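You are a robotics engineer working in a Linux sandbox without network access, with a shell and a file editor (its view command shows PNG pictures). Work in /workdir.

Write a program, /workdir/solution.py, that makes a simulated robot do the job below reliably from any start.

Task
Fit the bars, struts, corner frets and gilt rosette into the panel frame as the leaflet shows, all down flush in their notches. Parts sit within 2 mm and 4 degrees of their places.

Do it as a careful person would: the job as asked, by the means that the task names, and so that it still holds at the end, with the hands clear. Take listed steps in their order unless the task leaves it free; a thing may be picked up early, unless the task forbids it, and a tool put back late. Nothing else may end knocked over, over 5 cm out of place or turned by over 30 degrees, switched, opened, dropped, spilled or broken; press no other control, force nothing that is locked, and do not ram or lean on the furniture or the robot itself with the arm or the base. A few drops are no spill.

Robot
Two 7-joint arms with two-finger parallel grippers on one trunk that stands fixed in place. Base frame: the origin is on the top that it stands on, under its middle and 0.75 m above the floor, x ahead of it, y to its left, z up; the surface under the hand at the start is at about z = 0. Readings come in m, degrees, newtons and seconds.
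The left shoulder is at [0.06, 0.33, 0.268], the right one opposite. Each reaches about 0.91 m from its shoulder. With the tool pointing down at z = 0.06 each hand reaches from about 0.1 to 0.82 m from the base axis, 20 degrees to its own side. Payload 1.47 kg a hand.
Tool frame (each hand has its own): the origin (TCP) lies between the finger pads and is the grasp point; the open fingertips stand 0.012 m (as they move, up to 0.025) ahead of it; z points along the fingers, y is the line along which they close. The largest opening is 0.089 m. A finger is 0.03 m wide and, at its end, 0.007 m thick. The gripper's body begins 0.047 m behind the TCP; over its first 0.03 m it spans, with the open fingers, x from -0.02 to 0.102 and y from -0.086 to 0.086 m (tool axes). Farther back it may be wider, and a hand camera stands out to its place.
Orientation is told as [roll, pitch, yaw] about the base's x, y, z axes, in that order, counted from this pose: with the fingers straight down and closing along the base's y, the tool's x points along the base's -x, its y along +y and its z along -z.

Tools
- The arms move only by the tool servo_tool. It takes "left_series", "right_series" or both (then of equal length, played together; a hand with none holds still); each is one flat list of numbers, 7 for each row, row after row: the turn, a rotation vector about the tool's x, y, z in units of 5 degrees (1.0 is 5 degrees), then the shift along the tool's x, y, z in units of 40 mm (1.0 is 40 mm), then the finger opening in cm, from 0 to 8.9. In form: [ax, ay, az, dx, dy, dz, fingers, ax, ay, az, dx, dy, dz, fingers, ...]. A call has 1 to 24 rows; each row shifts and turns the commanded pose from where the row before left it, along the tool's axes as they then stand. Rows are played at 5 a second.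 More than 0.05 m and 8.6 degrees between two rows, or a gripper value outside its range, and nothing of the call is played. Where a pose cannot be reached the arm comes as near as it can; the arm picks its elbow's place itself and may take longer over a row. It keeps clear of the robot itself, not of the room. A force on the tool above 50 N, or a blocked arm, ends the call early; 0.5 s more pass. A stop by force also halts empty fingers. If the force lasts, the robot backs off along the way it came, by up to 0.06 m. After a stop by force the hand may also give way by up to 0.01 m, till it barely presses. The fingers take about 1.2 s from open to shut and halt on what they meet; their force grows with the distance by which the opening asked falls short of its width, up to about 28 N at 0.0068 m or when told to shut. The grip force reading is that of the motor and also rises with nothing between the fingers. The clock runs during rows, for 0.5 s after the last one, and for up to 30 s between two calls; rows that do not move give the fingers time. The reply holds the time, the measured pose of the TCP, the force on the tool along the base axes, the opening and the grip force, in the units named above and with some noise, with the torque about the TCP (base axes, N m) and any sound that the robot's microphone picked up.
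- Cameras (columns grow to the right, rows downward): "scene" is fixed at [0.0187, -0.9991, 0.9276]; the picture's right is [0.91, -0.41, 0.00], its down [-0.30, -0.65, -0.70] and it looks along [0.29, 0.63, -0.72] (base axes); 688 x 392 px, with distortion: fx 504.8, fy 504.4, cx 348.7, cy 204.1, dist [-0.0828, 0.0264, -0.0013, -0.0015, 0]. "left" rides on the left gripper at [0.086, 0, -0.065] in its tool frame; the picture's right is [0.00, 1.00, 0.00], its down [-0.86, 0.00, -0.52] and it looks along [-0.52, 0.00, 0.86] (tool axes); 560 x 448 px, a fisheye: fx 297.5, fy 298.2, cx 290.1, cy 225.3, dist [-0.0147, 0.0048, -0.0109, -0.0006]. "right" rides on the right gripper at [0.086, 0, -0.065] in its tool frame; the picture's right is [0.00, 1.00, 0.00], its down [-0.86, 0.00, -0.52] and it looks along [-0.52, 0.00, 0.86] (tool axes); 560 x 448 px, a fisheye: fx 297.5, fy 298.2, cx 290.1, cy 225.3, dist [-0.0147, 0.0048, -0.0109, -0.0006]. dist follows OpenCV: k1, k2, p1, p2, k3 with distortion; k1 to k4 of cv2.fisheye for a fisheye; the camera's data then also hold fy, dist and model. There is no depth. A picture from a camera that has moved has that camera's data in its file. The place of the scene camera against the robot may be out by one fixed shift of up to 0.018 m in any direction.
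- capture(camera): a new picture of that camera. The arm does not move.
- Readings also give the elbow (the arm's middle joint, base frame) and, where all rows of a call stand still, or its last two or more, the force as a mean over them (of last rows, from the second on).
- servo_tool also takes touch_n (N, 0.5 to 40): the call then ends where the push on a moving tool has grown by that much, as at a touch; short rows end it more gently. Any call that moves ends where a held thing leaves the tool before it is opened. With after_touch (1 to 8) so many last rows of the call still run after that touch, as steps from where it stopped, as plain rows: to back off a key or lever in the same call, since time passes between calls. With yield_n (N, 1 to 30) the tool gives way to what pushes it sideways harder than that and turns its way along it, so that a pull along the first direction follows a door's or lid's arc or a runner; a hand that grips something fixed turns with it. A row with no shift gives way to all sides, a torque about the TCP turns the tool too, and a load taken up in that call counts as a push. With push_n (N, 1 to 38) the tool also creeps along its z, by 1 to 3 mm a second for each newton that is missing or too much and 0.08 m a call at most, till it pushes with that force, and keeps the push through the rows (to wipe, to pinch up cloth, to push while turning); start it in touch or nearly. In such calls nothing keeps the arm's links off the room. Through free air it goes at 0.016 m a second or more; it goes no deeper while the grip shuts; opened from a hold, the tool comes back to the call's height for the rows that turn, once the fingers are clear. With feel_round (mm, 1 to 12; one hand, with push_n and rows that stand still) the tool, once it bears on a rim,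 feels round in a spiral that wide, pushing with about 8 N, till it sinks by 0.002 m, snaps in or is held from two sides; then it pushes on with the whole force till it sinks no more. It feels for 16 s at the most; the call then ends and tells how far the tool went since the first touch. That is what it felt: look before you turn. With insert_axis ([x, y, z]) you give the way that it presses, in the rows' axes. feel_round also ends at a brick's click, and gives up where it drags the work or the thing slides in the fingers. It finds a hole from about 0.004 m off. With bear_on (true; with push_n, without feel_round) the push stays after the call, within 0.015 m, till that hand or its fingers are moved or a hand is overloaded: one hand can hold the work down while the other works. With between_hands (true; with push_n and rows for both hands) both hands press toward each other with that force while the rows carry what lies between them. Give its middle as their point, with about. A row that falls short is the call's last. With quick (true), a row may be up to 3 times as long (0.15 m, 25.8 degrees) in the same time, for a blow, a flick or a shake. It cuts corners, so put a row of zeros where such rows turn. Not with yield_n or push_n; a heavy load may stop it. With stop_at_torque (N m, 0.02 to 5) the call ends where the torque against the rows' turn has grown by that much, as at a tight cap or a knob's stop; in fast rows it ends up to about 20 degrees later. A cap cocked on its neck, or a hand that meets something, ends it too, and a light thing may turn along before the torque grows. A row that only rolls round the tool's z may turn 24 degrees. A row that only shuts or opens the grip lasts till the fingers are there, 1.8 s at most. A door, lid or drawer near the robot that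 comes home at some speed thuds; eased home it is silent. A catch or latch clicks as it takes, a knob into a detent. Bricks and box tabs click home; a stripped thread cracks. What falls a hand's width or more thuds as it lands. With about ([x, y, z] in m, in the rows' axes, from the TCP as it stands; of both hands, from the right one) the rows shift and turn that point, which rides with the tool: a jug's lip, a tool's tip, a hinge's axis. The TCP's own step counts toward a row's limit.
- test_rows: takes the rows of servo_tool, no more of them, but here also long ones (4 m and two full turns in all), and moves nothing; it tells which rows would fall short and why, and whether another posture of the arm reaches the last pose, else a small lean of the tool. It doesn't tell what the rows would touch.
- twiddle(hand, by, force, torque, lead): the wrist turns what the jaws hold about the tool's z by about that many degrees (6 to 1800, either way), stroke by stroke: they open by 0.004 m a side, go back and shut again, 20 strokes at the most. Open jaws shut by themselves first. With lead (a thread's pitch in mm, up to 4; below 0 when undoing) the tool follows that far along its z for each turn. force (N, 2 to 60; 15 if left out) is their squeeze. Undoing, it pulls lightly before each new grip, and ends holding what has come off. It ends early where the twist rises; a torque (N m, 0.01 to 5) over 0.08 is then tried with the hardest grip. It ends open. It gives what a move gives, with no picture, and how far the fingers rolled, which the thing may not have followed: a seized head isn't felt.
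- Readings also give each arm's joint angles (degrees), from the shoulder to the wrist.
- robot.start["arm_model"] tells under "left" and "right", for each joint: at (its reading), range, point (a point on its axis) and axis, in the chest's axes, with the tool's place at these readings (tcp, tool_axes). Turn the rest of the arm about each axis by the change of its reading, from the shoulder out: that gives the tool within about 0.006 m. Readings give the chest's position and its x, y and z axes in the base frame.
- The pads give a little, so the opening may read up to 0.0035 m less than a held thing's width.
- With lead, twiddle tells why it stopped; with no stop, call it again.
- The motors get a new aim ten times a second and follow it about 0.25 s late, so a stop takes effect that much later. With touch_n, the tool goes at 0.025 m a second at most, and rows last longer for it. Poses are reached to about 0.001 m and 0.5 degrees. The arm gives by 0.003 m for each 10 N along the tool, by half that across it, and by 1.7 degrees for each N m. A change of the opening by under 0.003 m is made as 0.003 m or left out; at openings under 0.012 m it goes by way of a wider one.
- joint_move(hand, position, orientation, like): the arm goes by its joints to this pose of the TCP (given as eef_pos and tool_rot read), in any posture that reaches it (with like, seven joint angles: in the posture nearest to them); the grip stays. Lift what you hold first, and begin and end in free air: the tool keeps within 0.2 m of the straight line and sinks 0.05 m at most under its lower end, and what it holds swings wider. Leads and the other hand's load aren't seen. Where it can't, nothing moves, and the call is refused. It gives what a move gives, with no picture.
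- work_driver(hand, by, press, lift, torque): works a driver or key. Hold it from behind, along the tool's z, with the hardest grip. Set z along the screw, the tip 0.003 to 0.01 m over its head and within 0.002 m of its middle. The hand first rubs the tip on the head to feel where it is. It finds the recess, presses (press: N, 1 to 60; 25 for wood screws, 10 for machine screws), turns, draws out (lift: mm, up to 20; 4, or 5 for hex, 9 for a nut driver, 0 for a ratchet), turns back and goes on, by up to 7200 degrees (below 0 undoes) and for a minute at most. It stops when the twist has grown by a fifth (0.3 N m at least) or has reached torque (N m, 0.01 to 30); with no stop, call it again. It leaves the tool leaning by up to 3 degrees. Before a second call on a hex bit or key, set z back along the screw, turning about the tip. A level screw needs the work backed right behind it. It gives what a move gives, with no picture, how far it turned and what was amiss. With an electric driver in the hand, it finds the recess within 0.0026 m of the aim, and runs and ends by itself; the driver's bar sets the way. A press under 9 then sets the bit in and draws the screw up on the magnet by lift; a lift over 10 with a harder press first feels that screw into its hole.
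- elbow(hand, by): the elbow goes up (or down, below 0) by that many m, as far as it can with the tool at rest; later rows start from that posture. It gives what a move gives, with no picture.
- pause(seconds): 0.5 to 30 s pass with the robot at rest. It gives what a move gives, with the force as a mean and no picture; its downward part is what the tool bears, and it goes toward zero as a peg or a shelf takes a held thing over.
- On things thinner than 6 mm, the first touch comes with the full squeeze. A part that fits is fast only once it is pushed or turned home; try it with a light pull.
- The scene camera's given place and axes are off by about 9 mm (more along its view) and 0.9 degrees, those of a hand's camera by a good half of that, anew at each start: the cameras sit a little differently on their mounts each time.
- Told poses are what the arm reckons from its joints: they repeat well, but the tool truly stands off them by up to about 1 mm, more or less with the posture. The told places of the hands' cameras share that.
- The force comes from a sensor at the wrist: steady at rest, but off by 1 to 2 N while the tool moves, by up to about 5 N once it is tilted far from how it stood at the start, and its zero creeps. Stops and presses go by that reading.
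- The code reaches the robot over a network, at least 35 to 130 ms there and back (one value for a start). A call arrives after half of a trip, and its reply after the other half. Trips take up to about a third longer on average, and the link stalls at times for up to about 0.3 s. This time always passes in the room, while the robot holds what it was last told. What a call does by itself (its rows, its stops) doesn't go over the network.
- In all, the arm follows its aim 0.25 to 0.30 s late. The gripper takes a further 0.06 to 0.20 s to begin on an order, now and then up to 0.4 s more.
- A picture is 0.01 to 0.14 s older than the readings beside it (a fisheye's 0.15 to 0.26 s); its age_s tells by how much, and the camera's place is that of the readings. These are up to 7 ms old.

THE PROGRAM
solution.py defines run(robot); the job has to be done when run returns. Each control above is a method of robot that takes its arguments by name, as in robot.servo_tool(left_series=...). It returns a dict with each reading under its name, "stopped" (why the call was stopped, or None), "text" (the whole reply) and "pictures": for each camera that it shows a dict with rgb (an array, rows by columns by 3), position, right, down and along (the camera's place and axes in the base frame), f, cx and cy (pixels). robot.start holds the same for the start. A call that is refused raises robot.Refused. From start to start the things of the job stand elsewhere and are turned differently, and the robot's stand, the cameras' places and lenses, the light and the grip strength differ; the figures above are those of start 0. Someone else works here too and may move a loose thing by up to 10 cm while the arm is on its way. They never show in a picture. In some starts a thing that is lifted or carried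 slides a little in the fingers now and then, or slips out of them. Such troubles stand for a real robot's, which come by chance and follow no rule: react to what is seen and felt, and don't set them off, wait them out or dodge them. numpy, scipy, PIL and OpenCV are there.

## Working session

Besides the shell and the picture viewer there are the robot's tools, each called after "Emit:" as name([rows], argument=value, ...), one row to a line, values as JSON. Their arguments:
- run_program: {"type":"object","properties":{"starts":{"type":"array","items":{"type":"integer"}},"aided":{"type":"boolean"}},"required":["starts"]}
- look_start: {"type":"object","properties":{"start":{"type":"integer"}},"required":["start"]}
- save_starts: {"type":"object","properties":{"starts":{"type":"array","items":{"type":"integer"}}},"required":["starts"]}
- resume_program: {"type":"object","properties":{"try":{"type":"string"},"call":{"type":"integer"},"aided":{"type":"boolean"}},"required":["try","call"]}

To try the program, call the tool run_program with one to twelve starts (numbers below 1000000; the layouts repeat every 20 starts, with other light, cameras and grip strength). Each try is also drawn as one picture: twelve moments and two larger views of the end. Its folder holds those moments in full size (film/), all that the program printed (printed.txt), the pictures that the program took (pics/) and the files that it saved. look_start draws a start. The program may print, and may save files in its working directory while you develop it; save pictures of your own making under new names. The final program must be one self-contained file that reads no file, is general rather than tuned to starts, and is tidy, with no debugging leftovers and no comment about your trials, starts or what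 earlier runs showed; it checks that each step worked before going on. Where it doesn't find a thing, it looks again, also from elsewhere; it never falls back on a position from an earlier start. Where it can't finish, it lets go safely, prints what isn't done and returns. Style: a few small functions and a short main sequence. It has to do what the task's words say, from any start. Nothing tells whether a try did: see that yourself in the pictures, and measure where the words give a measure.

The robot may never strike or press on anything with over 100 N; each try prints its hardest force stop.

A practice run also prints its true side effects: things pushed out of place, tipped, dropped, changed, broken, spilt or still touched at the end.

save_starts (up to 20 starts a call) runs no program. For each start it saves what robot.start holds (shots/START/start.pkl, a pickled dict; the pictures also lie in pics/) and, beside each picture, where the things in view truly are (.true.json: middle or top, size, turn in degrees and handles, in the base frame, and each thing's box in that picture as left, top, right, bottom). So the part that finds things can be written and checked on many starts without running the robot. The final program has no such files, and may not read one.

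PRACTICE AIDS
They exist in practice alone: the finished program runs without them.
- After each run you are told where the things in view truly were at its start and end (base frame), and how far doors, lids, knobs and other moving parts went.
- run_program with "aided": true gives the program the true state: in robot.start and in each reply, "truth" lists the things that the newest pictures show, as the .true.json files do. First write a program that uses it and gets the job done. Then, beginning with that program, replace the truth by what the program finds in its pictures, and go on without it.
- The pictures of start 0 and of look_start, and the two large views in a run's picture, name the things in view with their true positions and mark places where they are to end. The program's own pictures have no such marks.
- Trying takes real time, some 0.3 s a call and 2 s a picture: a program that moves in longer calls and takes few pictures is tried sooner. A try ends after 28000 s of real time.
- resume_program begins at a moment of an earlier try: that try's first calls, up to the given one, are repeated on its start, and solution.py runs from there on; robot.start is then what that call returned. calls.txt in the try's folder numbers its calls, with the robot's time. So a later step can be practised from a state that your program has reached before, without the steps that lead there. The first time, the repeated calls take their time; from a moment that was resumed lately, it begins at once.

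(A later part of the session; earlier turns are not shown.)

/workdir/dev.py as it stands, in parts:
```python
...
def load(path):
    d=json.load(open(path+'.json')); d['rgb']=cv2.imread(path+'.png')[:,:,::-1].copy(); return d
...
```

```bash
cd /workdir; ls -la . src runs; cat src/a_geom.py
```

```text
.:
total 100
drwxr-xr-x  8 agent agent  4096 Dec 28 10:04 .
drwxr-xr-x 22 root  root   4096 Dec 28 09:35 ..
-rw-r--r--  1 agent agent   617 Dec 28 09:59 cal13.pkl
-rw-r--r--  1 agent agent  1534 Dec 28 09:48 dev.py
-rw-r--r--  1 agent agent   374 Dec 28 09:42 dump.py
-rw-r--r--  1 agent agent  1977 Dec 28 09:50 explib.py
drwxr-xr-x  2 agent agent  4096 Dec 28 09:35 pics
drwxr-xr-x 14 agent agent  4096 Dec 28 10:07 runs
drwxr-xr-x 22 agent agent  4096 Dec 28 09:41 shots
-rw-r--r--  1 agent agent 20283 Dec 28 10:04 solution.py
drwxr-xr-x  2 agent agent  4096 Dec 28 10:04 src
drwxr-xr-x  3 agent agent  4096 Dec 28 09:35 start0
-rw-r--r--  1 agent agent   732 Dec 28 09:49 t1.py
-rw-r--r--  1 agent agent  1529 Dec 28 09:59 t2.py
-rw-r--r--  1 agent agent  2767 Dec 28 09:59 t3.py
-rw-r--r--  1 agent agent  2059 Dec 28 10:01 t4.py
-rw-r--r--  1 agent agent   470 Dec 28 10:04 t5.py
-rw-r--r--  1 agent agent   685 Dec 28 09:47 tile.py
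drwxr-xr-x  2 agent agent  4096 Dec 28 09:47 v
-rw-r--r--  1 agent agent  5966 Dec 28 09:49 vis0.py

runs:
total 56
drwxr-xr-x 14 agent agent 4096 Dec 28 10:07 .
drwxr-xr-x  8 agent agent 4096 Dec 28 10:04 ..
drwxr-xr-x  3 agent agent 4096 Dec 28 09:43 002_start19
drwxr-xr-x  4 agent agent 4096 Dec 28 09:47 003_start1
drwxr-xr-x  4 agent agent 4096 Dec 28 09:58 004_start13
drwxr-xr-x  4 agent agent 4096 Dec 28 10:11 005_start0
drwxr-xr-x  4 agent agent 4096 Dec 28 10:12 005_start12
drwxr-xr-x  4 agent agent 4096 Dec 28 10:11 005_start14
drwxr-xr-x  4 agent agent 4096 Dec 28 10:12 005_start18
drwxr-xr-x  4 agent agent 4096 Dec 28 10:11 005_start19
drwxr-xr-x  4 agent agent 4096 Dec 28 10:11 005_start2
drwxr-xr-x  4 agent agent 4096 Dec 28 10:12 005_start3
drwxr-xr-x  4 agent agent 4096 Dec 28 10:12 005_start7
drwxr-xr-x  4 agent agent 4096 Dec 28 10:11 005_start8

src:
total 36
drwxr-xr-x 2 agent agent 4096 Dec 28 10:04 .
drwxr-xr-x 8 agent agent 4096 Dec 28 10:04 ..
-rw-r--r-- 1 agent agent 5293 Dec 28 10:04 a_geom.py
-rw-r--r-- 1 agent agent 9358 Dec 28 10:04 b_view.py
-rw-r--r-- 1 agent agent 3533 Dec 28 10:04 d_hand.py
-rw-r--r-- 1 agent agent 2099 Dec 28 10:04 exp1.py
"""Fit bars, struts, corner frets and rosette into the lattice panel frame.

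The hand cameras are calibrated on the frame. Parts are found by their outlines and measured by
their edges, then picked up, let into their notches by feel and checked, in the leaflet's order.
Poses are 4 x 4 matrices, lengths are metres; only the drawings of the parts are in millimetres.
"""
import cv2
import numpy as np
from numpy.linalg import inv, norm
from scipy.spatial.transform import Rotation

MM, DEG = 0.001, np.pi / 180
UP = np.array([0.0, 0.0, 1.0])
DOWN = np.diag([-1.0, 1.0, -1.0, 1.0])


class Setback(Exception):
    """A step did not work out; the caller looks again and tries anew."""


# ---------------------------------------------------------------- poses

def pose(place=(0, 0, 0), turn=(0, 0, 0)):
    T = np.eye(4)
    T[:3, :3], T[:3, 3] = Rotation.from_rotvec(turn).as_matrix(), place
    return T


def spin(degrees):
    return pose(turn=UP * degrees * DEG)


def rotvec(T):
    return Rotation.from_matrix(T[..., :3, :3]).as_rotvec()


def apply(T, points):
    """Points moved by a pose, or by each pose of a stack."""
    return points @ np.swapaxes(T[..., :3, :3], -1, -2) + T[..., None, :3, 3]


def nudge(T, step):
    """T shifted by step[:3] and turned about its own origin by step[3:], both in base axes."""
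    T = T.copy()
    T[:3, :3] = Rotation.from_rotvec(step[3:]).as_matrix() @ T[:3, :3]
    T[:3, 3] += step[:3]
    return T


def raised(T, height):
    return pose(UP * height) @ T


def gap_between(A, B):
    """Distance and angle between two poses."""
    return norm(A[:3, 3] - B[:3, 3]), norm(rotvec(inv(A) @ B))


def shortest_turn(a, b):
    """Rotation vector that lays unit vector a onto unit vector b."""
    axis = np.cross(a, b)
    return axis / (norm(axis) + 1e-12) * np.arctan2(norm(axis), a @ b)


def wrapped(angle):
    return (angle + np.pi) % (2 * np.pi) - np.pi


# ---------------------------------------------------------------- shapes

def as_boxes(rows):
    """Rows (x0, x1, y0, y1, z0, z1) in mm as an array [box, low or high, axis]."""
    return np.array(rows, float).reshape(-1, 3, 2).transpose(0, 2, 1) * MM


def distance(boxes, points):
    """Signed distance of points from a union of boxes."""
    best = np.full(points.shape[:-1], np.inf)
    for low, high in boxes:
        out = np.maximum(low - points, points - high)
        best = np.minimum(best, norm(np.maximum(out, 0), axis=-1) + np.minimum(out.max(-1), 0))
    return best


def lattice(*axes):
    return np.stack(np.meshgrid(*axes, indexing="ij"), -1).reshape(-1, len(axes)).astype(float)


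def spread(low, high, step):
    count = max(1, round((high - low) / step))
    return low + (np.arange(count) + 0.5) / count * (high - low)


def convex_edges(boxes, step):
    """Samples of the outer edges of a union of boxes: [sample, (point, along, outward), axis]."""
    found = []
    for low, high in boxes:
        for a in range(3):
            along = np.eye(3)[a]
            quadrants = lattice(*[[0] if k == a else [-1, 1] for k in range(3)])
            points = lattice(*[spread(low[k] + MM, high[k] - MM, step) if k == a else [low[k], high[k]]
                               for k in range(3)])
            filled = distance(boxes, points[:, None] + 1e-5 * quadrants) < 0
            found += [(p, along, -quadrants[f][0]) for p, f in zip(points, filled) if f.sum() == 1]
    return np.array(found)


def rail(upper, lower):
    """A stick 12 wide and 18 high along x, from the spans of its upper and its lower half."""
    return [(a, b, -6, 6, 0, 9) for a, b in upper] + [(a, b, -6, 6, -9, 0) for a, b in lower]


def notched(end, notches, width=12.8):
    marks = [-end] + [at + side * width / 2 for at in notches for side in (-1, 1)] + [end]
    return list(zip(marks[::2], marks[1::2]))


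def quarters(rows, count):
    """The boxes together with their copies turned by quarter turns about z."""
    if count == 0:
        return []
    return rows + quarters([(-y1, -y0, x0, x1, z0, z1) for x0, x1, y0, y1, z0, z1 in rows], count - 1)


class Shape:
    """A thing made of boxes, with its origin at the middle height of the finished lattice."""

    def __init__(self, name, rows, rounded=(), grips=(), places=(), symmetry=1):
        self.name = name
        self.boxes = as_boxes(list(rows) + list(rounded))
        edges = convex_edges(as_boxes(rows), 2.5 * MM)
        self.edges = edges[distance(as_boxes(rounded), edges[:, 0]) > 2 * MM]
        self.grips = grips
        self.places = [spin(turn) @ pose((x * MM, y * MM, 0)) for x, y, turn in places]
        self.twins = [spin(360 / symmetry * k) for k in range(symmetry)]


def frame_shape():
    side = [(116, 128.2, -128.2, 128.2, -13, 9), (110, 116, -116, 116, -13, 0)]
    side += [(110, 116, a, b, 0, 9) for a, b in notched(116, (-79, -42, 0, 42, 79), 13.2)]
    shape = Shape("frame", quarters(side, 4), rounded=[(-128.2, 128.2, -128.2, 128.2, -13, -9)])
    foot = np.array([(((110 * MM, y, -9 * MM)), (0, 1, 0), (-1, 0, 1)) for y in spread(-107 * MM, 107 * MM, 2 * MM)])
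    shape.edges = np.concatenate([shape.edges] + [foot @ spin(90 * k)[:3, :3].T for k in range(4)])
    return shape


FRAME = frame_shape()
FRAME_HEIGHT = 0.025
BOARD = as_boxes([(-165, 165, -390, 390, -25, -13)])
```

```bash
cd /workdir; cat src/b_view.py src/d_hand.py src/exp1.py
```

```text
# ---------------------------------------------------------------- pictures

def sample(image, pixels):
    flat = pixels.reshape(len(pixels), -1, 2).astype(np.float32)
    values = cv2.remap(image, flat[..., 0], flat[..., 1], cv2.INTER_LINEAR)
    return values.reshape(pixels.shape[:-1] + image.shape[2:])


def hidden(boxes, T, eye, points):
    """Which points a thing at pose T hides from the eye."""
    start = apply(inv(T), eye[None])
    ray = (apply(inv(T), points) - start)[:, None] + 1e-12
    enter, leave = (boxes[:, 0] - start) / ray, (boxes[:, 1] - start) / ray
    near, far = np.minimum(enter, leave).max(-1), np.maximum(enter, leave).min(-1)
    return ((near < far) & (near < 1) & (far > 0)).any(-1)


def fingertip(opening):
    """How far the fingertips stand ahead of the TCP."""
    return np.interp(opening, np.array([0, 12, 30, 45, 65, 89]) * MM, [24.3, 25, 24.8, 23.4, 20, 12.3]) * MM


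def gripper_outline(opening):
    """Boxes in the tool frame that cover what the hand camera sees of its own gripper."""
    inner, tip = opening / 2 / MM - 0.8, fingertip(opening) / MM
    rows = [(-16, 16, inner, inner + 9, -30, tip + 1), (-16, 16, inner, inner + 14, -30, tip - 15),
            (-17, 18, inner, inner + 21, -60, tip - 39), (-17, 18, inner, 80, -60, tip - 50)]
    rows += [(x0, x1, -y1, -y0, z0, z1) for x0, x1, y0, y1, z0, z1 in rows]
    return as_boxes(rows + [(-30, 30, -70, 70, -60, -41)])


class View:
    """One picture of a hand camera, with the pose T that the camera truly had."""

    def __init__(self, picture, tool, opening, mount):
        self.lens, self.tool, self.opening = picture, tool, opening
        self.image = picture["rgb"].astype(np.float32)
        axes = Rotation.from_matrix(np.array([picture[k] for k in ("right", "down", "along")]).T)
        self.told = pose(picture["position"], axes.as_rotvec())
        self.mount(mount)

    def mount(self, offset):
        """Take on the camera's offset from its told pose, and mask the gripper and the lens rim."""
        self.T = self.told @ pose(offset[:3], offset[3:])
        self.clear = np.zeros(self.image.shape[:2], np.float32)
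        cv2.circle(self.clear, (round(self.lens["cx"]), round(self.lens["cy"])), round(self.lens["f"] * 0.98), 1, -1)
        self.clear[self.outline(gripper_outline(self.opening), self.tool)] = 0

    def pixel(self, points):
        lens = self.lens
        q = (points - self.T[:3, 3]) @ self.T[:3, :3]
        radius = np.hypot(q[..., 0], q[..., 1]) + 1e-12
        angle = np.minimum(np.arctan2(radius, q[..., 2]), 1.3)
        scale = angle * np.polyval([*lens["dist"][::-1], 1], angle ** 2) / radius
        return np.stack([lens["f"] * scale * q[..., 0] + lens["cx"], lens["fy"] * scale * q[..., 1] + lens["cy"]], -1)

    def outline(self, boxes, T):
        """The pixels that boxes at pose T cover."""
        mask = np.zeros(self.image.shape[:2], np.uint8)
        for low, high in boxes:
            long = np.argmax(high - low)
            cuts = np.linspace(low[long], high[long], 2 + int((high - low)[long] / 0.02))
            for piece in zip(cuts, cuts[1:]):
                corners = lattice(*[piece if k == long else (low[k], high[k]) for k in range(3)])
                hull = cv2.convexHull((self.pixel(apply(T, corners)) * 16).astype(np.int32))
                cv2.fillConvexPoly(mask, hull, 1, shift=4)
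        return mask > 0

    def flat(self, image, corner, size, step):
        """The picture as a map [x, y] of the level plane through corner."""
        cells = lattice(np.arange(size[0]), np.arange(size[1]), [0]).reshape(*size, 3)
        return sample(image, self.pixel(corner + cells * step))


# ---------------------------------------------------------------- fitting edges

def measure(view, shape, T, reach, others=()):
    """Seek the shape's visible edges within reach pixels of where pose T puts them.

    Gives the edge points, the pixels that each moves across its edge per metre of shift,
    the offsets found in pixels, and how distinct each find is (0 to 1).
    """
    points = apply(T, shape.edges[:, 0])
    along, outward = shape.edges[:, 1] @ T[:3, :3].T, shape.edges[:, 2] @ T[:3, :3].T
    seen = np.nonzero(sample(view.clear, view.pixel(points)) > 0.99)[0]
    for other, at in [(shape, T), *others]:
        seen = seen[~hidden(other.boxes, at, view.T[:3, 3], points[seen] + 0.2 * MM * outward[seen])]
    if not len(seen):
        return np.zeros((0, 3)), np.zeros((0, 3)), np.zeros(0), np.zeros(0)
    points, pixels = points[seen], view.pixel(points[seen])
    slope = np.stack([(view.pixel(points + 1e-5 * axis) - pixels) / 1e-5 for axis in np.eye(3)], -1)
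    tangent = np.einsum("nij,nj->ni", slope, along[seen])
    tangent /= norm(tangent, axis=1, keepdims=True)
    normal = tangent[:, ::-1] * [1, -1]
    steps = np.arange(-reach - 1.5, reach + 1.6, 0.5)
    strip = normal[:, None, None] * steps[:, None, None] + tangent[:, None, None] * np.arange(-2, 3)[:, None]
    profile = sample(view.image, pixels[:, None, None] + strip).mean(2)
    change = norm(profile[:, 4:] - profile[:, :-4], axis=-1)
    before, here, after, steps = change[:, :-2], change[:, 1:-1], change[:, 2:], steps[3:-3]
    merit = (here >= before) * (here > after) * np.sqrt(here) * np.exp(-0.7 * (steps / reach) ** 2)
    best = np.arange(len(merit)), merit.argmax(1)
    before, here, after = before[best], here[best], after[best]
    offset = steps[best[1]] + 0.25 * np.clip((before - after) / np.minimum(before - 2 * here + after, -1e-6), -1, 1)
    weight = (merit[best] > 0) * here ** 2 / (here ** 2 + 15 ** 2)
    return points, np.einsum("ni,nij->nj", normal, slope), offset, weight


def levers(points, slope, centre):
    """Pixels of edge movement per shift and per turn about centre."""
    return np.c_[slope, np.cross(points - centre, slope)]


def robust_step(A, offset, weight, so_far, sigma, reach):
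    """Least squares that sheds outliers and keeps so_far + step within about sigma of zero."""
    step, stiffness = np.zeros(A.shape[1]), 1 / np.square(sigma)
    for slack in (1.0, 0.7, 0.5, 0.33, 0.33):
        w = 0.3 * weight / (1 + ((offset - A @ step) / (slack * reach)) ** 2) ** 2
        step = np.linalg.solve(A.T @ (A * w[:, None]) + np.diag(stiffness), A.T @ (w * offset) - stiffness * so_far)
    return step


def fit(views, shape, T, sigma, reaches, others=(), axes=np.eye(3)):
    """Refine pose T on the edges in the views; sigma is its freedom along and about the axes."""
    basis, total, start = np.kron(np.eye(2), axes), np.zeros(6), T
    for reach in reaches:
        points, slope, offset, weight = map(np.concatenate, zip(*[measure(v, shape, T, reach, others) for v in views]))
        total += robust_step(levers(points, slope, T[:3, 3]) @ basis, offset, weight, total, sigma, reach)
        T = nudge(start, basis @ total)
    return T


def support(views, shape, T, others=()):
    """The share of the visible edges that the pictures show where pose T puts them, and their number."""
    _, _, offset, weight = map(np.concatenate, zip(*[measure(v, shape, T, 2.5, others) for v in views]))
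    return np.sum(weight * np.exp(-0.5 * offset ** 2)) / max(len(weight), 1), len(weight)


def fit_mount(views, frame, mount, reaches):
    """Refine the camera's offset and the frame's pose together; each view may stray a little."""
    sigma = [0.008] * 3 + [0.01] * 3 + [0.02, 0.02, 3e-4, 1e-4, 1e-4, 0.1] + ([4e-4] * 3 + [1e-3] * 3) * len(views)
    total, start = np.r_[mount, np.zeros(len(sigma) - 6)], frame
    for reach in reaches:
        blocks = []
        for k, view in enumerate(views, 2):
            view.mount(total[:6])
            view.T = nudge(view.T, total[6 * k:6 * k + 6])
            points, slope, offset, weight = measure(view, FRAME, frame, reach)
            A = np.zeros((len(points), len(total)))
            A[:, 6 * k:6 * k + 6] = by_camera = -levers(points, slope, view.T[:3, 3])
            A[:, :6] = by_camera @ np.kron(np.eye(2), view.T[:3, :3])
            A[:, 6:12] = levers(points, slope, frame[:3, 3])
            blocks.append((A, offset, weight))
        total += robust_step(*map(np.concatenate, zip(*blocks)), total, sigma, reach)
        frame = nudge(start, total[6:12])
    return frame, total[:6]


def spot_frame(view):
    """Rough pose of the frame, a pale square in a dark rim, or None."""
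    step, size = 3 * MM, (261, 261)
    corner = np.r_[view.T[:2, 3] - 0.39, 0.02]
    shade = np.log(view.flat(view.image.mean(2), corner, size, step) + 8)
    clear = view.flat(view.clear, corner, size, step)
    cells = lattice(np.arange(-60, 61), np.arange(-60, 61), [0]) * step
    best = 0.7, None
    for turn in range(-45, 45, 3):
        sides = []
        for side in range(4):
            x, y = apply(spin(-turn - 90 * side), cells).T[:2].reshape(2, 121, 121)
            bands = [((abs(x - at) < 0.007) & (abs(y) < 0.1)).astype(np.float32) for at in (0.095, 0.119)]
            pale, dark = [cv2.filter2D(shade * clear, -1, b) / (cv2.filter2D(clear, -1, b) + 3) for b in bands]
            sides.append(pale - dark)
        contrast = np.min(sides, 0)
        cell = np.unravel_index(contrast.argmax(), size)
        if contrast[cell] > best[0]:
            best = contrast[cell], pose([*(corner[:2] + np.array(cell) * step), FRAME_HEIGHT]) @ spin(turn)
    return best[1]


# ---------------------------------------------------------------- hands

WIDE = 0.089


def tool_pose(place, yaw, pitch=0):
    """The tool pointing down; a pitch above 0 makes its camera look more steeply down."""
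    return pose(place) @ spin(yaw) @ pose(turn=(0, pitch * DEG, 0)) @ DOWN


def lean_and_yaw(T):
    """Split the tool's orientation into a yaw and a lean (a level rotation vector) after it."""
    lean = shortest_turn(-UP, T[:3, 2])
    upright = pose(turn=-lean) @ T @ DOWN
    return lean, np.arctan2(upright[1, 0], upright[0, 0])


class Hand:
    """One arm with its gripper and camera."""

    def __init__(self, robot, name):
        self.robot, self.name, self.reading = robot, name, robot.start
        self.side = 1 if name == "left" else -1
        self.shoulder = np.array(robot.start["arm_model"][name]["point"][1]) + robot.start["chest position"]
        self.opening, self.mount = WIDE, np.zeros(6)

    def read(self, what):
        return np.array(self.reading[f"{self.name}_{what}"])

    @property
    def tool(self):
        turn = Rotation.from_euler("xyz", self.read("tool_rot"), degrees=True)
        return pose(self.read("eef_pos"), turn.as_rotvec()) @ DOWN

    def twist(self, T):
        """About how far the wrist is turned from the middle of its range with the tool at T."""
        away = T[:2, 3] - self.shoulder[:2]
        return wrapped(lean_and_yaw(T)[1] - np.arctan2(away[1], away[0]) - np.pi)

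    def way(self, start, goal, pace, unwind):
        """Poses from start to goal, pace metres apart at most."""
        (lean0, yaw0), (lean1, yaw1) = lean_and_yaw(start), lean_and_yaw(goal)
        turn = wrapped(yaw1 - yaw0)
        if unwind:
            needed = self.twist(goal) - self.side * self.read("joint angles")[6] * DEG
            turn += 2 * np.pi * round((needed - turn) / (2 * np.pi))
        shift = goal[:3, 3] - start[:3, 3]
        count = int(np.ceil(max(norm(shift) / pace, (abs(turn) + norm(lean1 - lean0)) / (8 * DEG), 1)))
        return [pose(start[:3, 3] + shift * k, lean0 + (lean1 - lean0) * k) @ pose(turn=UP * (yaw0 + turn * k)) @ DOWN
                for k in np.arange(1, count + 1) / count]

    def play(self, poses, **options):
        """Send the tool through the poses; tells whether a touch or a fault stopped it."""
        for first in range(0, len(poses), 24):
            batch, rows = poses[first:first + 24], []
            for before, after in zip([self.tool] + batch, batch):
                step = inv(before) @ after
                rows += [*(rotvec(step) / (5 * DEG)), *(step[:3, 3] / 0.04), self.opening * 100]
            self.reading = self.robot.servo_tool(**{f"{self.name}_series": [float(x) for x in rows]}, **options)
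            if self.reading["stopped"]:
                return True
        return False

    def move(self, goal, pace=0.04, unwind=False):
        """Go through free air; with unwind the wrist takes the way round that keeps it in its range."""
        stopped = self.play(self.way(self.tool, goal, pace, unwind) + [goal])
        shift, turn = gap_between(self.tool, goal)
        if stopped or shift > 4 * MM or turn > 3 * DEG:
            raise Setback(f"the {self.name} hand fell short of its goal")

    def look(self):
        picture = self.robot.capture(camera=self.name)["pictures"][self.name]
        return View(picture, self.tool, float(self.read("finger_gap")), self.mount)

    def park(self):
        self.move(tool_pose((0.36, 0.4 * self.side, 0.27), 180 + 90 * self.side), unwind=True)


def find_frame(hand):
    for y in (0, 0.2, -0.2):
        hand.move(tool_pose((0.4, y, 0.28), 180 + 90 * hand.side, 28), unwind=True)
        view = hand.look()
        frame = spot_frame(view)
        if frame is not None:
            return frame, view
    raise Setback("no frame in sight")


def calibrate(hand):
    frame, view = find_frame(hand)
    views = [view]
    frame, hand.mount = fit_mount(views, frame, hand.mount, (12, 8, 5, 3))
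    for yaw, height, pitch in ((-90, .16, 20), (0, .12, 5), (90, .1, 5), (45, .05, 0), (-45, .05, 0), (-90, .08, 0)):
        hand.move(frame @ spin(180 + hand.side * yaw) @ tool_pose((0.035, 0, height), 0, pitch), unwind=True)
        views.append(hand.look())
        frame, hand.mount = fit_mount(views, frame, hand.mount, (24, 16, 10, 6, 3))
    frame, hand.mount = fit_mount(views, frame, hand.mount, (3, 2, 2, 1.5))
    print(hand.name, 'mount', hand.mount[:3]*1e3, hand.mount[3:]/DEG, 'frame', frame[:3, 3]*1e3, rotvec(frame)[2]/DEG, [round(support([v], FRAME, frame)[0],2) for v in views])
    return frame, views


def run(robot):
    import pickle
    np.set_printoptions(precision=2, suppress=True, linewidth=170)
    left, right = Hand(robot, "left"), Hand(robot, "right")
    out = {}
    right.park()
    for hand in (left, right):
        frame, cal = calibrate(hand)
        views = []
        s = hand.side
        hand.move(raised(hand.tool, 0.06))
        for x, y, z, yaw, pitch in ((0, .2, .17, 180 - 90 * s, 10), (0, .2, .17, 180, 15), (0.03, .3, .17, 180, 10), (-.04, .3, .17, 180 + 50 * s, 15), (0, .25, .17, 180 + 90 * s, 10), (0.05, .27, .17, 180 + 135 * s, 15)):
            hand.move(frame @ tool_pose((x, y * s, z), yaw, pitch), unwind=True)
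            views.append(hand.look())
            print(hand.read('joint angles'), hand.read('elbow'), (inv(hand.tool) @ views[-1].told)[:3, 3] * 1e3)
        hand.park()
        out[hand.name] = dict(frame=frame, mount=hand.mount, cal=[(v.lens, v.tool, v.opening) for v in cal], views=[(v.lens, v.tool, v.opening) for v in views])
    pickle.dump(out, open('survey.pkl', 'wb'))
```

```bash
cd /workdir; cat dev.py tile.py dump.py; python3 dump.py | head -150
```

```text
import numpy as np, cv2, json
from scipy.spatial.transform import Rotation as Rot
def load(path):
    d=json.load(open(path+'.json')); d['rgb']=cv2.imread(path+'.png')[:,:,::-1].copy(); return d
def camR(p):
    R=np.array([p['right'],p['down'],p['along']]).T
    u,_,vt=np.linalg.svd(R); return u@vt
def proj(p,P,d=np.zeros(6)):
    R=camR(p); t=np.array(p['position'])+R@d[:3]; R=R@Rot.from_rotvec(d[3:]).as_matrix()
    q=(P-t)@R
    r=np.hypot(q[...,0],q[...,1])+1e-12; th=np.arctan2(r,q[...,2]); k=p['dist']; t2=th*th
    s=th*(1+t2*(k[0]+t2*(k[1]+t2*(k[2]+t2*k[3]))))/r
    return np.stack([p['f']*s*q[...,0]+p['cx'],p['fy']*s*q[...,1]+p['cy']],-1)
def ortho(p,c,ex,ey,w,h,res,d=np.zeros(6)):
    u,v=np.meshgrid((np.arange(int(w/res))+.5)*res-w/2,(np.arange(int(h/res))+.5)*res-h/2)
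    P=np.array(c)+u[...,None]*np.array(ex)+v[...,None]*np.array(ey)
    uv=proj(p,P,d).astype(np.float32)
    return cv2.remap(p['rgb'],uv[...,0],uv[...,1],cv2.INTER_CUBIC)
def gam(im,g=0.55): return (255*(im/255.)**g).astype(np.uint8)
def save(n,im): cv2.imwrite(n,np.ascontiguousarray(im[:,:,::-1]))
def grid(im,w,h,res,step=0.01):
    im=im.copy()
    for k in range(-50,51):
        x=int(round((k*step+w/2)/res-.5)); y=int(round((k*step+h/2)/res-.5))
        if 0<=x<im.shape[1]: cv2.line(im,(x,0),(x,8),(255,255,0),1); cv2.putText(im,str(int(k*step*1000)),(x-8,20),0,0.35,(255,255,0),1)
        if 0<=y<im.shape[0]: cv2.line(im,(0,y),(8,y),(255,255,0),1); cv2.putText(im,str(int(k*step*1000)),(10,y+4),0,0.35,(255,255,0),1)
    return im
import sys,cv2,numpy as np
# tile.py out cols scale [r] files...
out,cols,sc=sys.argv[1],int(sys.argv[2]),float(sys.argv[3])
fs=sys.argv[4:]
rot=fs[0]=='r'
if rot: fs=fs[1:]
ims=[]
for f in fs:
    i=cv2.imread(f)
    if rot: i=i[::-1,::-1]
    i=cv2.resize(i,None,fx=sc,fy=sc,interpolation=cv2.INTER_CUBIC if sc>=1 else cv2.INTER_AREA)
    cv2.putText(i,f.split('/')[-1][:-4],(4,14),0,0.5,(0,255,255),1)
    ims.append(i)
H=max(i.shape[0] for i in ims);W=max(i.shape[1] for i in ims)
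ims=[np.pad(i,((0,H-i.shape[0]),(0,W-i.shape[1]),(0,0))) for i in ims]
while len(ims)%cols: ims.append(ims[0]*0)
cv2.imwrite(out,np.vstack([np.hstack(ims[k:k+cols]) for k in range(0,len(ims),cols)]))
import json,pickle
for s in range(4,20):
    seen={}
    t=json.load(open(f'shots/{s}/pics/000_scene.true.json'))['things']
    d=pickle.load(open(f'shots/{s}/start.pkl','rb'))
    print('==',s,len(t),d['left_eef_pos'],d['right_eef_pos'],d['pictures']['scene']['position'])
    for x in t: print(' ',x['name'][:8],*(x.get('centre') or [x]),x.get('yaw'),x.get('tilt') or '')
== 4 16 [0.3826, 0.0848, 0.3025] [0.4538, -0.4212, 0.2575] [ 0.0668 -0.702   0.6972]
  notched  0.398 0.159 0.021 0.0 
  notched  0.398 0.259 0.021 1.0 
  bridging 0.388 0.209 0.021 -1.0 
  bridging 0.408 0.309 0.021 0.0 
  short st 0.493 -0.206 0.021 2.0 
  short st 0.486 -0.263 0.021 171.0 
  short st 0.533 -0.39 0.021 144.0 
  short st 0.499 -0.323 0.021 -38.0 
  corner f 0.221 -0.267 0.021 179.0 
  corner f 0.388 -0.296 0.021 180.0 
  corner f 0.388 -0.371 0.021 0.0 
  corner f 0.376 -0.216 0.021 -41.0 
  gilt ros 0.267 -0.397 0.028 137.0 
  paper cu 0.29 -0.57 0.075 -105.0 
  sip flap 0.388 -0.588 0.018 None 
  cup lid 0.415 -0.595 0.009 -105.0 
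== 5 16 [0.3791, 0.0973, 0.3399] [0.4158, -0.203, 0.2521] [ 0.1803 -0.7986  0.4603]
  notched  0.398 0.209 0.021 0.0 
  notched  0.398 0.309 0.021 1.0 
  bridging 0.388 0.259 0.021 -1.0 
  bridging 0.408 0.359 0.021 0.0 
  short st 0.493 -0.156 0.021 2.0 
  short st 0.465 -0.282 0.021 -7.0 
  short st 0.493 -0.256 0.021 2.0 
  short st 0.46 -0.342 0.021 -103.0 
  corner f 0.312 -0.149 0.021 57.0 
  corner f 0.388 -0.246 0.021 180.0 
  corner f 0.37 -0.344 0.021 -160.0 
  corner f 0.238 -0.223 0.021 -127.0 
  gilt ros 0.256 -0.332 0.028 165.0 
  panel fr 0.388 0.024 0.023 -90.0 
  green wo 0.388 0.024 0.006 -90.0 
  lattice  0.672 -0.005 0.133 -90.0 
== 6 16 [0.4589, 0.061, 0.2589] [0.3891, -0.3221, 0.3006] [ 0.1612 -0.8173  0.5985]
  notched  0.398 0.109 0.021 0.0 
  notched  0.472 0.219 0.021 178.0 
  bridging 0.362 0.182 0.021 177.0 
  bridging 0.408 0.259 0.021 0.0 
  short st 0.493 -0.256 0.021 2.0 
  short st 0.417 -0.304 0.021 -87.0 
  short st 0.446 -0.449 0.021 29.0 
  short st 0.529 -0.38 0.021 -77.0 
  corner f 0.388 -0.266 0.021 -90.0 
  corner f 0.485 -0.292 0.021 67.0 
  corner f 0.24 -0.284 0.021 5.0 
  corner f 0.308 -0.266 0.021 -29.0 
  gilt ros 0.276 -0.399 0.028 -150.0 
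  panel fr 0.388 -0.076 0.023 -90.0 
  green wo 0.388 -0.076 0.006 -90.0 
  lattice  0.665 -0.091 0.133 -91.0 
== 7 16 [0.4625, 0.0066, 0.2957] [0.3722, -0.275, 0.3404] [ 0.0759 -0.8221  0.604 ]
  notched  0.398 0.109 0.021 0.0 
  notched  0.425 0.239 0.021 176.0 
  bridging 0.388 0.159 0.021 -1.0 
  bridging 0.408 0.259 0.021 0.0 
  short st 0.455 -0.261 0.021 177.0 
  short st 0.493 -0.306 0.021 -2.0 
  short st 0.533 -0.361 0.021 61.0 
  short st 0.457 -0.43 0.021 -5.0 
  corner f 0.388 -0.266 0.021 -90.0 
  corner f 0.392 -0.314 0.021 10.0 
  corner f 0.314 -0.47 0.02 39.0 24
  corner f 0.318 -0.266 0.021 90.0 
  gilt ros 0.233 -0.319 0.028 -102.0 
  panel fr 0.388 -0.076 0.023 -90.0 
  green wo 0.388 -0.076 0.006 -90.0 
  lattice  0.669 -0.106 0.133 -90.0 
== 8 16 [0.4623, -0.0178, 0.3179] [0.4062, -0.4951, 0.2604] [-0.0236 -0.7776  0.6958]
  notched  0.348 0.109 0.021 0.0 
  notched  0.348 0.209 0.021 1.0 
  bridging 0.338 0.159 0.021 -1.0 
  bridging 0.358 0.259 0.021 0.0 
  short st 0.443 -0.256 0.021 2.0 
  short st 0.443 -0.306 0.021 -2.0 
  short st 0.422 -0.374 0.021 136.0 
  short st 0.484 -0.403 0.021 -80.0 
  corner f 0.324 -0.243 0.021 51.0 
  corner f 0.338 -0.346 0.021 180.0 
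  corner f 0.338 -0.421 0.021 0.0 
  corner f 0.257 -0.326 0.021 41.0 
  gilt ros 0.246 -0.489 0.023 107.0 13
  paper cu 0.24 -0.62 0.075 -105.0 
  sip flap 0.338 -0.638 0.018 None 
  lattice  0.623 -0.087 0.133 -89.0 
== 9 16 [0.3884, 0.0522, 0.2976] [0.4673, -0.3383, 0.2568] [0.1555 0.616  0.6779]
  notched  0.398 0.159 0.021 0.0 
  notched  0.398 0.259 0.021 1.0 
  bridging 0.388 0.209 0.021 -1.0 
  bridging 0.408 0.309 0.021 0.0 
  short st 0.493 -0.206 0.021 2.0 
  short st 0.493 -0.256 0.021 -2.0 
  short st 0.426 -0.336 0.021 -140.0 
  short st 0.489 -0.387 0.021 -89.0 
  corner f 0.382 -0.18 0.021 -87.0 
  corner f 0.396 -0.262 0.021 -147.0 
  corner f 0.428 -0.417 0.021 172.0 
  corner f 0.318 -0.216 0.021 90.0 
  gilt ros 0.225 -0.329 0.028 73.0 
  panel fr 0.388 -0.026 0.023 -90.0 
  green wo 0.388 -0.026 0.006 -90.0 
  paper cu 0.29 -0.57 0.075 -105.0 
== 10 16 [0.387, 0.0574, 0.2932] [0.3873, -0.2532, 0.2862] [0.1862 0.6417 0.644 ]
  notched  0.398 0.159 0.021 0.0 
  notched  0.398 0.259 0.021 1.0 
  bridging 0.388 0.209 0.021 -1.0 
  bridging 0.408 0.309 0.021 0.0 
  short st 0.446 -0.186 0.021 -19.0 
  short st 0.466 -0.4 0.021 71.0 
  short st 0.485 -0.264 0.021 73.0 
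  short st 0.493 -0.356 0.021 -2.0 
  corner f 0.388 -0.216 0.021 -90.0 
  corner f 0.378 -0.315 0.021 113.0 
  corner f 0.391 -0.429 0.009 40.0 
  corner f 0.231 -0.204 0.021 -119.0 
  gilt ros 0.238 -0.344 0.028 29.0 
  panel fr 0.388 -0.026 0.023 -90.0 
  green wo 0.388 -0.026 0.006 -90.0 
  lattice  0.664 -0.054 0.133 -91.0 
== 11 16 [0.3648, 0.1415, 0.3163] [0.3591, -0.1556, 0.3468] [-0.0142 -0.9989  0.7654]
  notched  0.398 0.209 0.021 0.0 
  notched  0.428 0.336 0.021 175.0 
  bridging 0.388 0.259 0.021 -1.0 
  bridging 0.408 0.359 0.021 0.0 
  short st 0.492 -0.142 0.021 -157.0 
  short st 0.52 -0.223 0.021 9.0 
  short st 0.46 -0.346 0.021 2.0 
  short st 0.494 -0.277 0.021 -4.0 
  corner f 0.34 -0.337 0.021 -162.0 
  corner f 0.382 -0.213 0.021 -175.0 
  corner f 0.263 -0.358 0.021 -86.0 
  corner f 0.303 -0.146 0.021 -101.0 
  gilt ros 0.238 -0.254 0.028 -140.0 
  panel fr 0.388 0.024 0.023 -90.0 
  green wo 0.388 0.024 0.006 -90.0 
  lattice  0.669 0.104 0.133 -91.0 
== 12 16 [0.438, 0.1505, 0.2824] [0.4032, -0.2269, 0.3073] [0.111  0.695  0.6675]
  notched  0.348 0.209 0.021 0.0 
  notched  0.348 0.309 0.021 1.0 
  bridging 0.338 0.259 0.021 -1.0 
  bridging 0.362 0.378 0.021 -177.0 
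  short st 0.443 -0.156 0.021 2.0 
  short st 0.443 -0.206 0.021 -2.0 
  short st 0.37 -0.316 0.021 59.0 
  short st 0.435 -0.344 0.021 103.0 
  corner f 0.153 -0.094 0.013 107.0 25
  corner f 0.338 -0.246 0.021 180.0 
  corner f 0.263 -0.351 0.021 -25.0 
  corner f 0.319 -0.134 0.021 -21.0 
  gilt ros 0.186 -0.246 0.028 60.0 Exception ignored on flushing sys.stdout:
BrokenPipeError: [Errno 32] Broken pipe
```

```bash
cd /workdir; cat > t6.py <<'E'
import pickle,sys,cv2,numpy as np
s=sys.argv[1]; hand=sys.argv[2]; key=sys.argv[3]
d=pickle.load(open(f'runs/005_start{s}/survey.pkl','rb'))[hand][key]
ims=[p['rgb'][:,:,::-1] for p,_,_ in d][:6]
cv2.imwrite('v/t.png',np.vstack([np.hstack(ims[:3]),np.hstack(ims[3:6])]))
E
python3 t6.py 7 right views; cp v/t.png v/t1.png;  python3 t6.py 7 left views; cp v/t.png v/t2.png
```

```text
(no output)
```

View /workdir/v/t1.png

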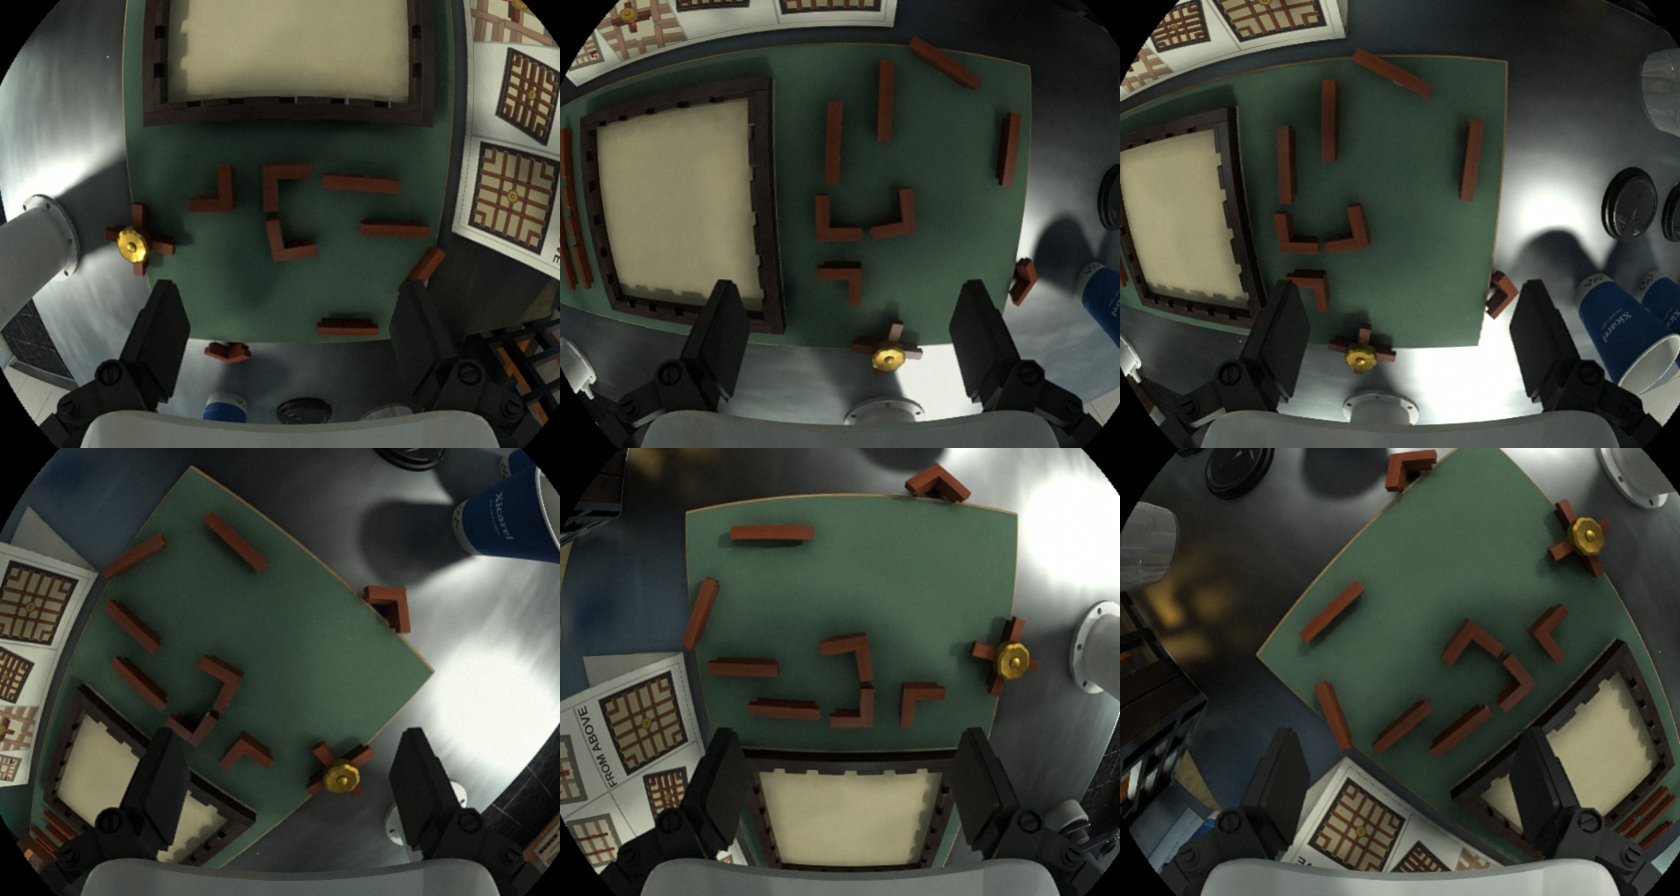

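View /workdir/v/t2.png

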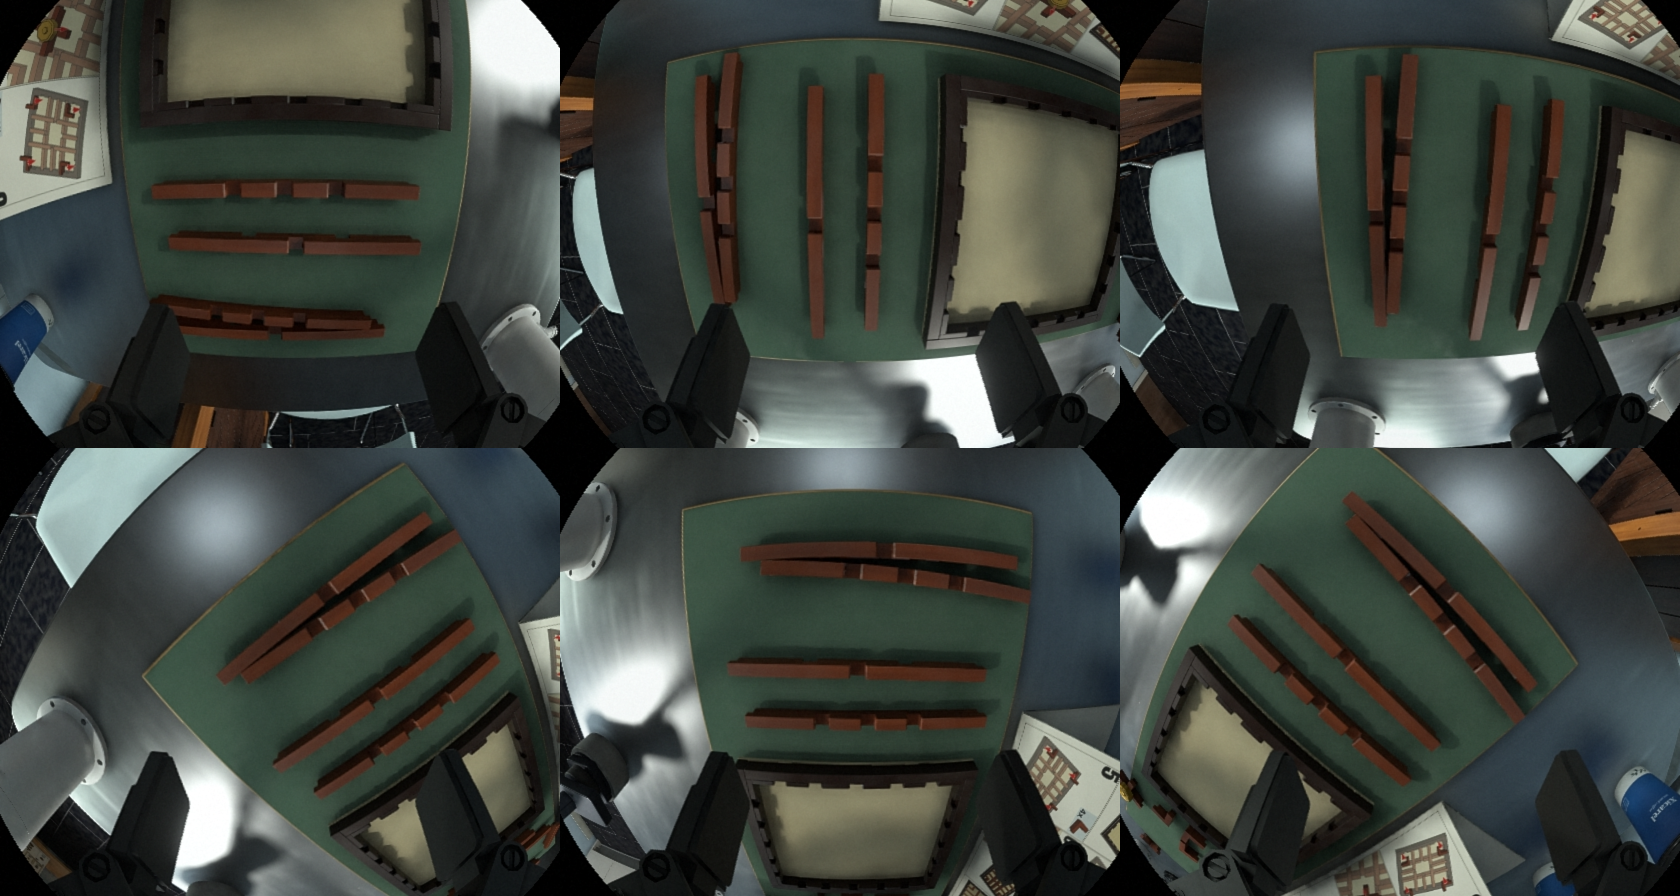

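```bash
cd /workdir; cat > t6.py <<'E'
import pickle,sys,cv2,numpy as np
ims=[]
for s in (0,2,3,8,12,14,18,19,7):
    d=pickle.load(open(f'runs/005_start{s}/survey.pkl','rb'))[sys.argv[1]]['views']
    im=d[int(sys.argv[2])][0]['rgb'][:,:,::-1].copy(); cv2.putText(im,str(s),(4,20),0,0.7,(0,255,255),2); ims.append(im)
cv2.imwrite(sys.argv[3],np.vstack([np.hstack(ims[k:k+3]) for k in (0,3,6)]))
E
python3 t6.py right 2 v/t1.png;  python3 t6.py left 2 v/t2.png
```

```text
(no output)
```

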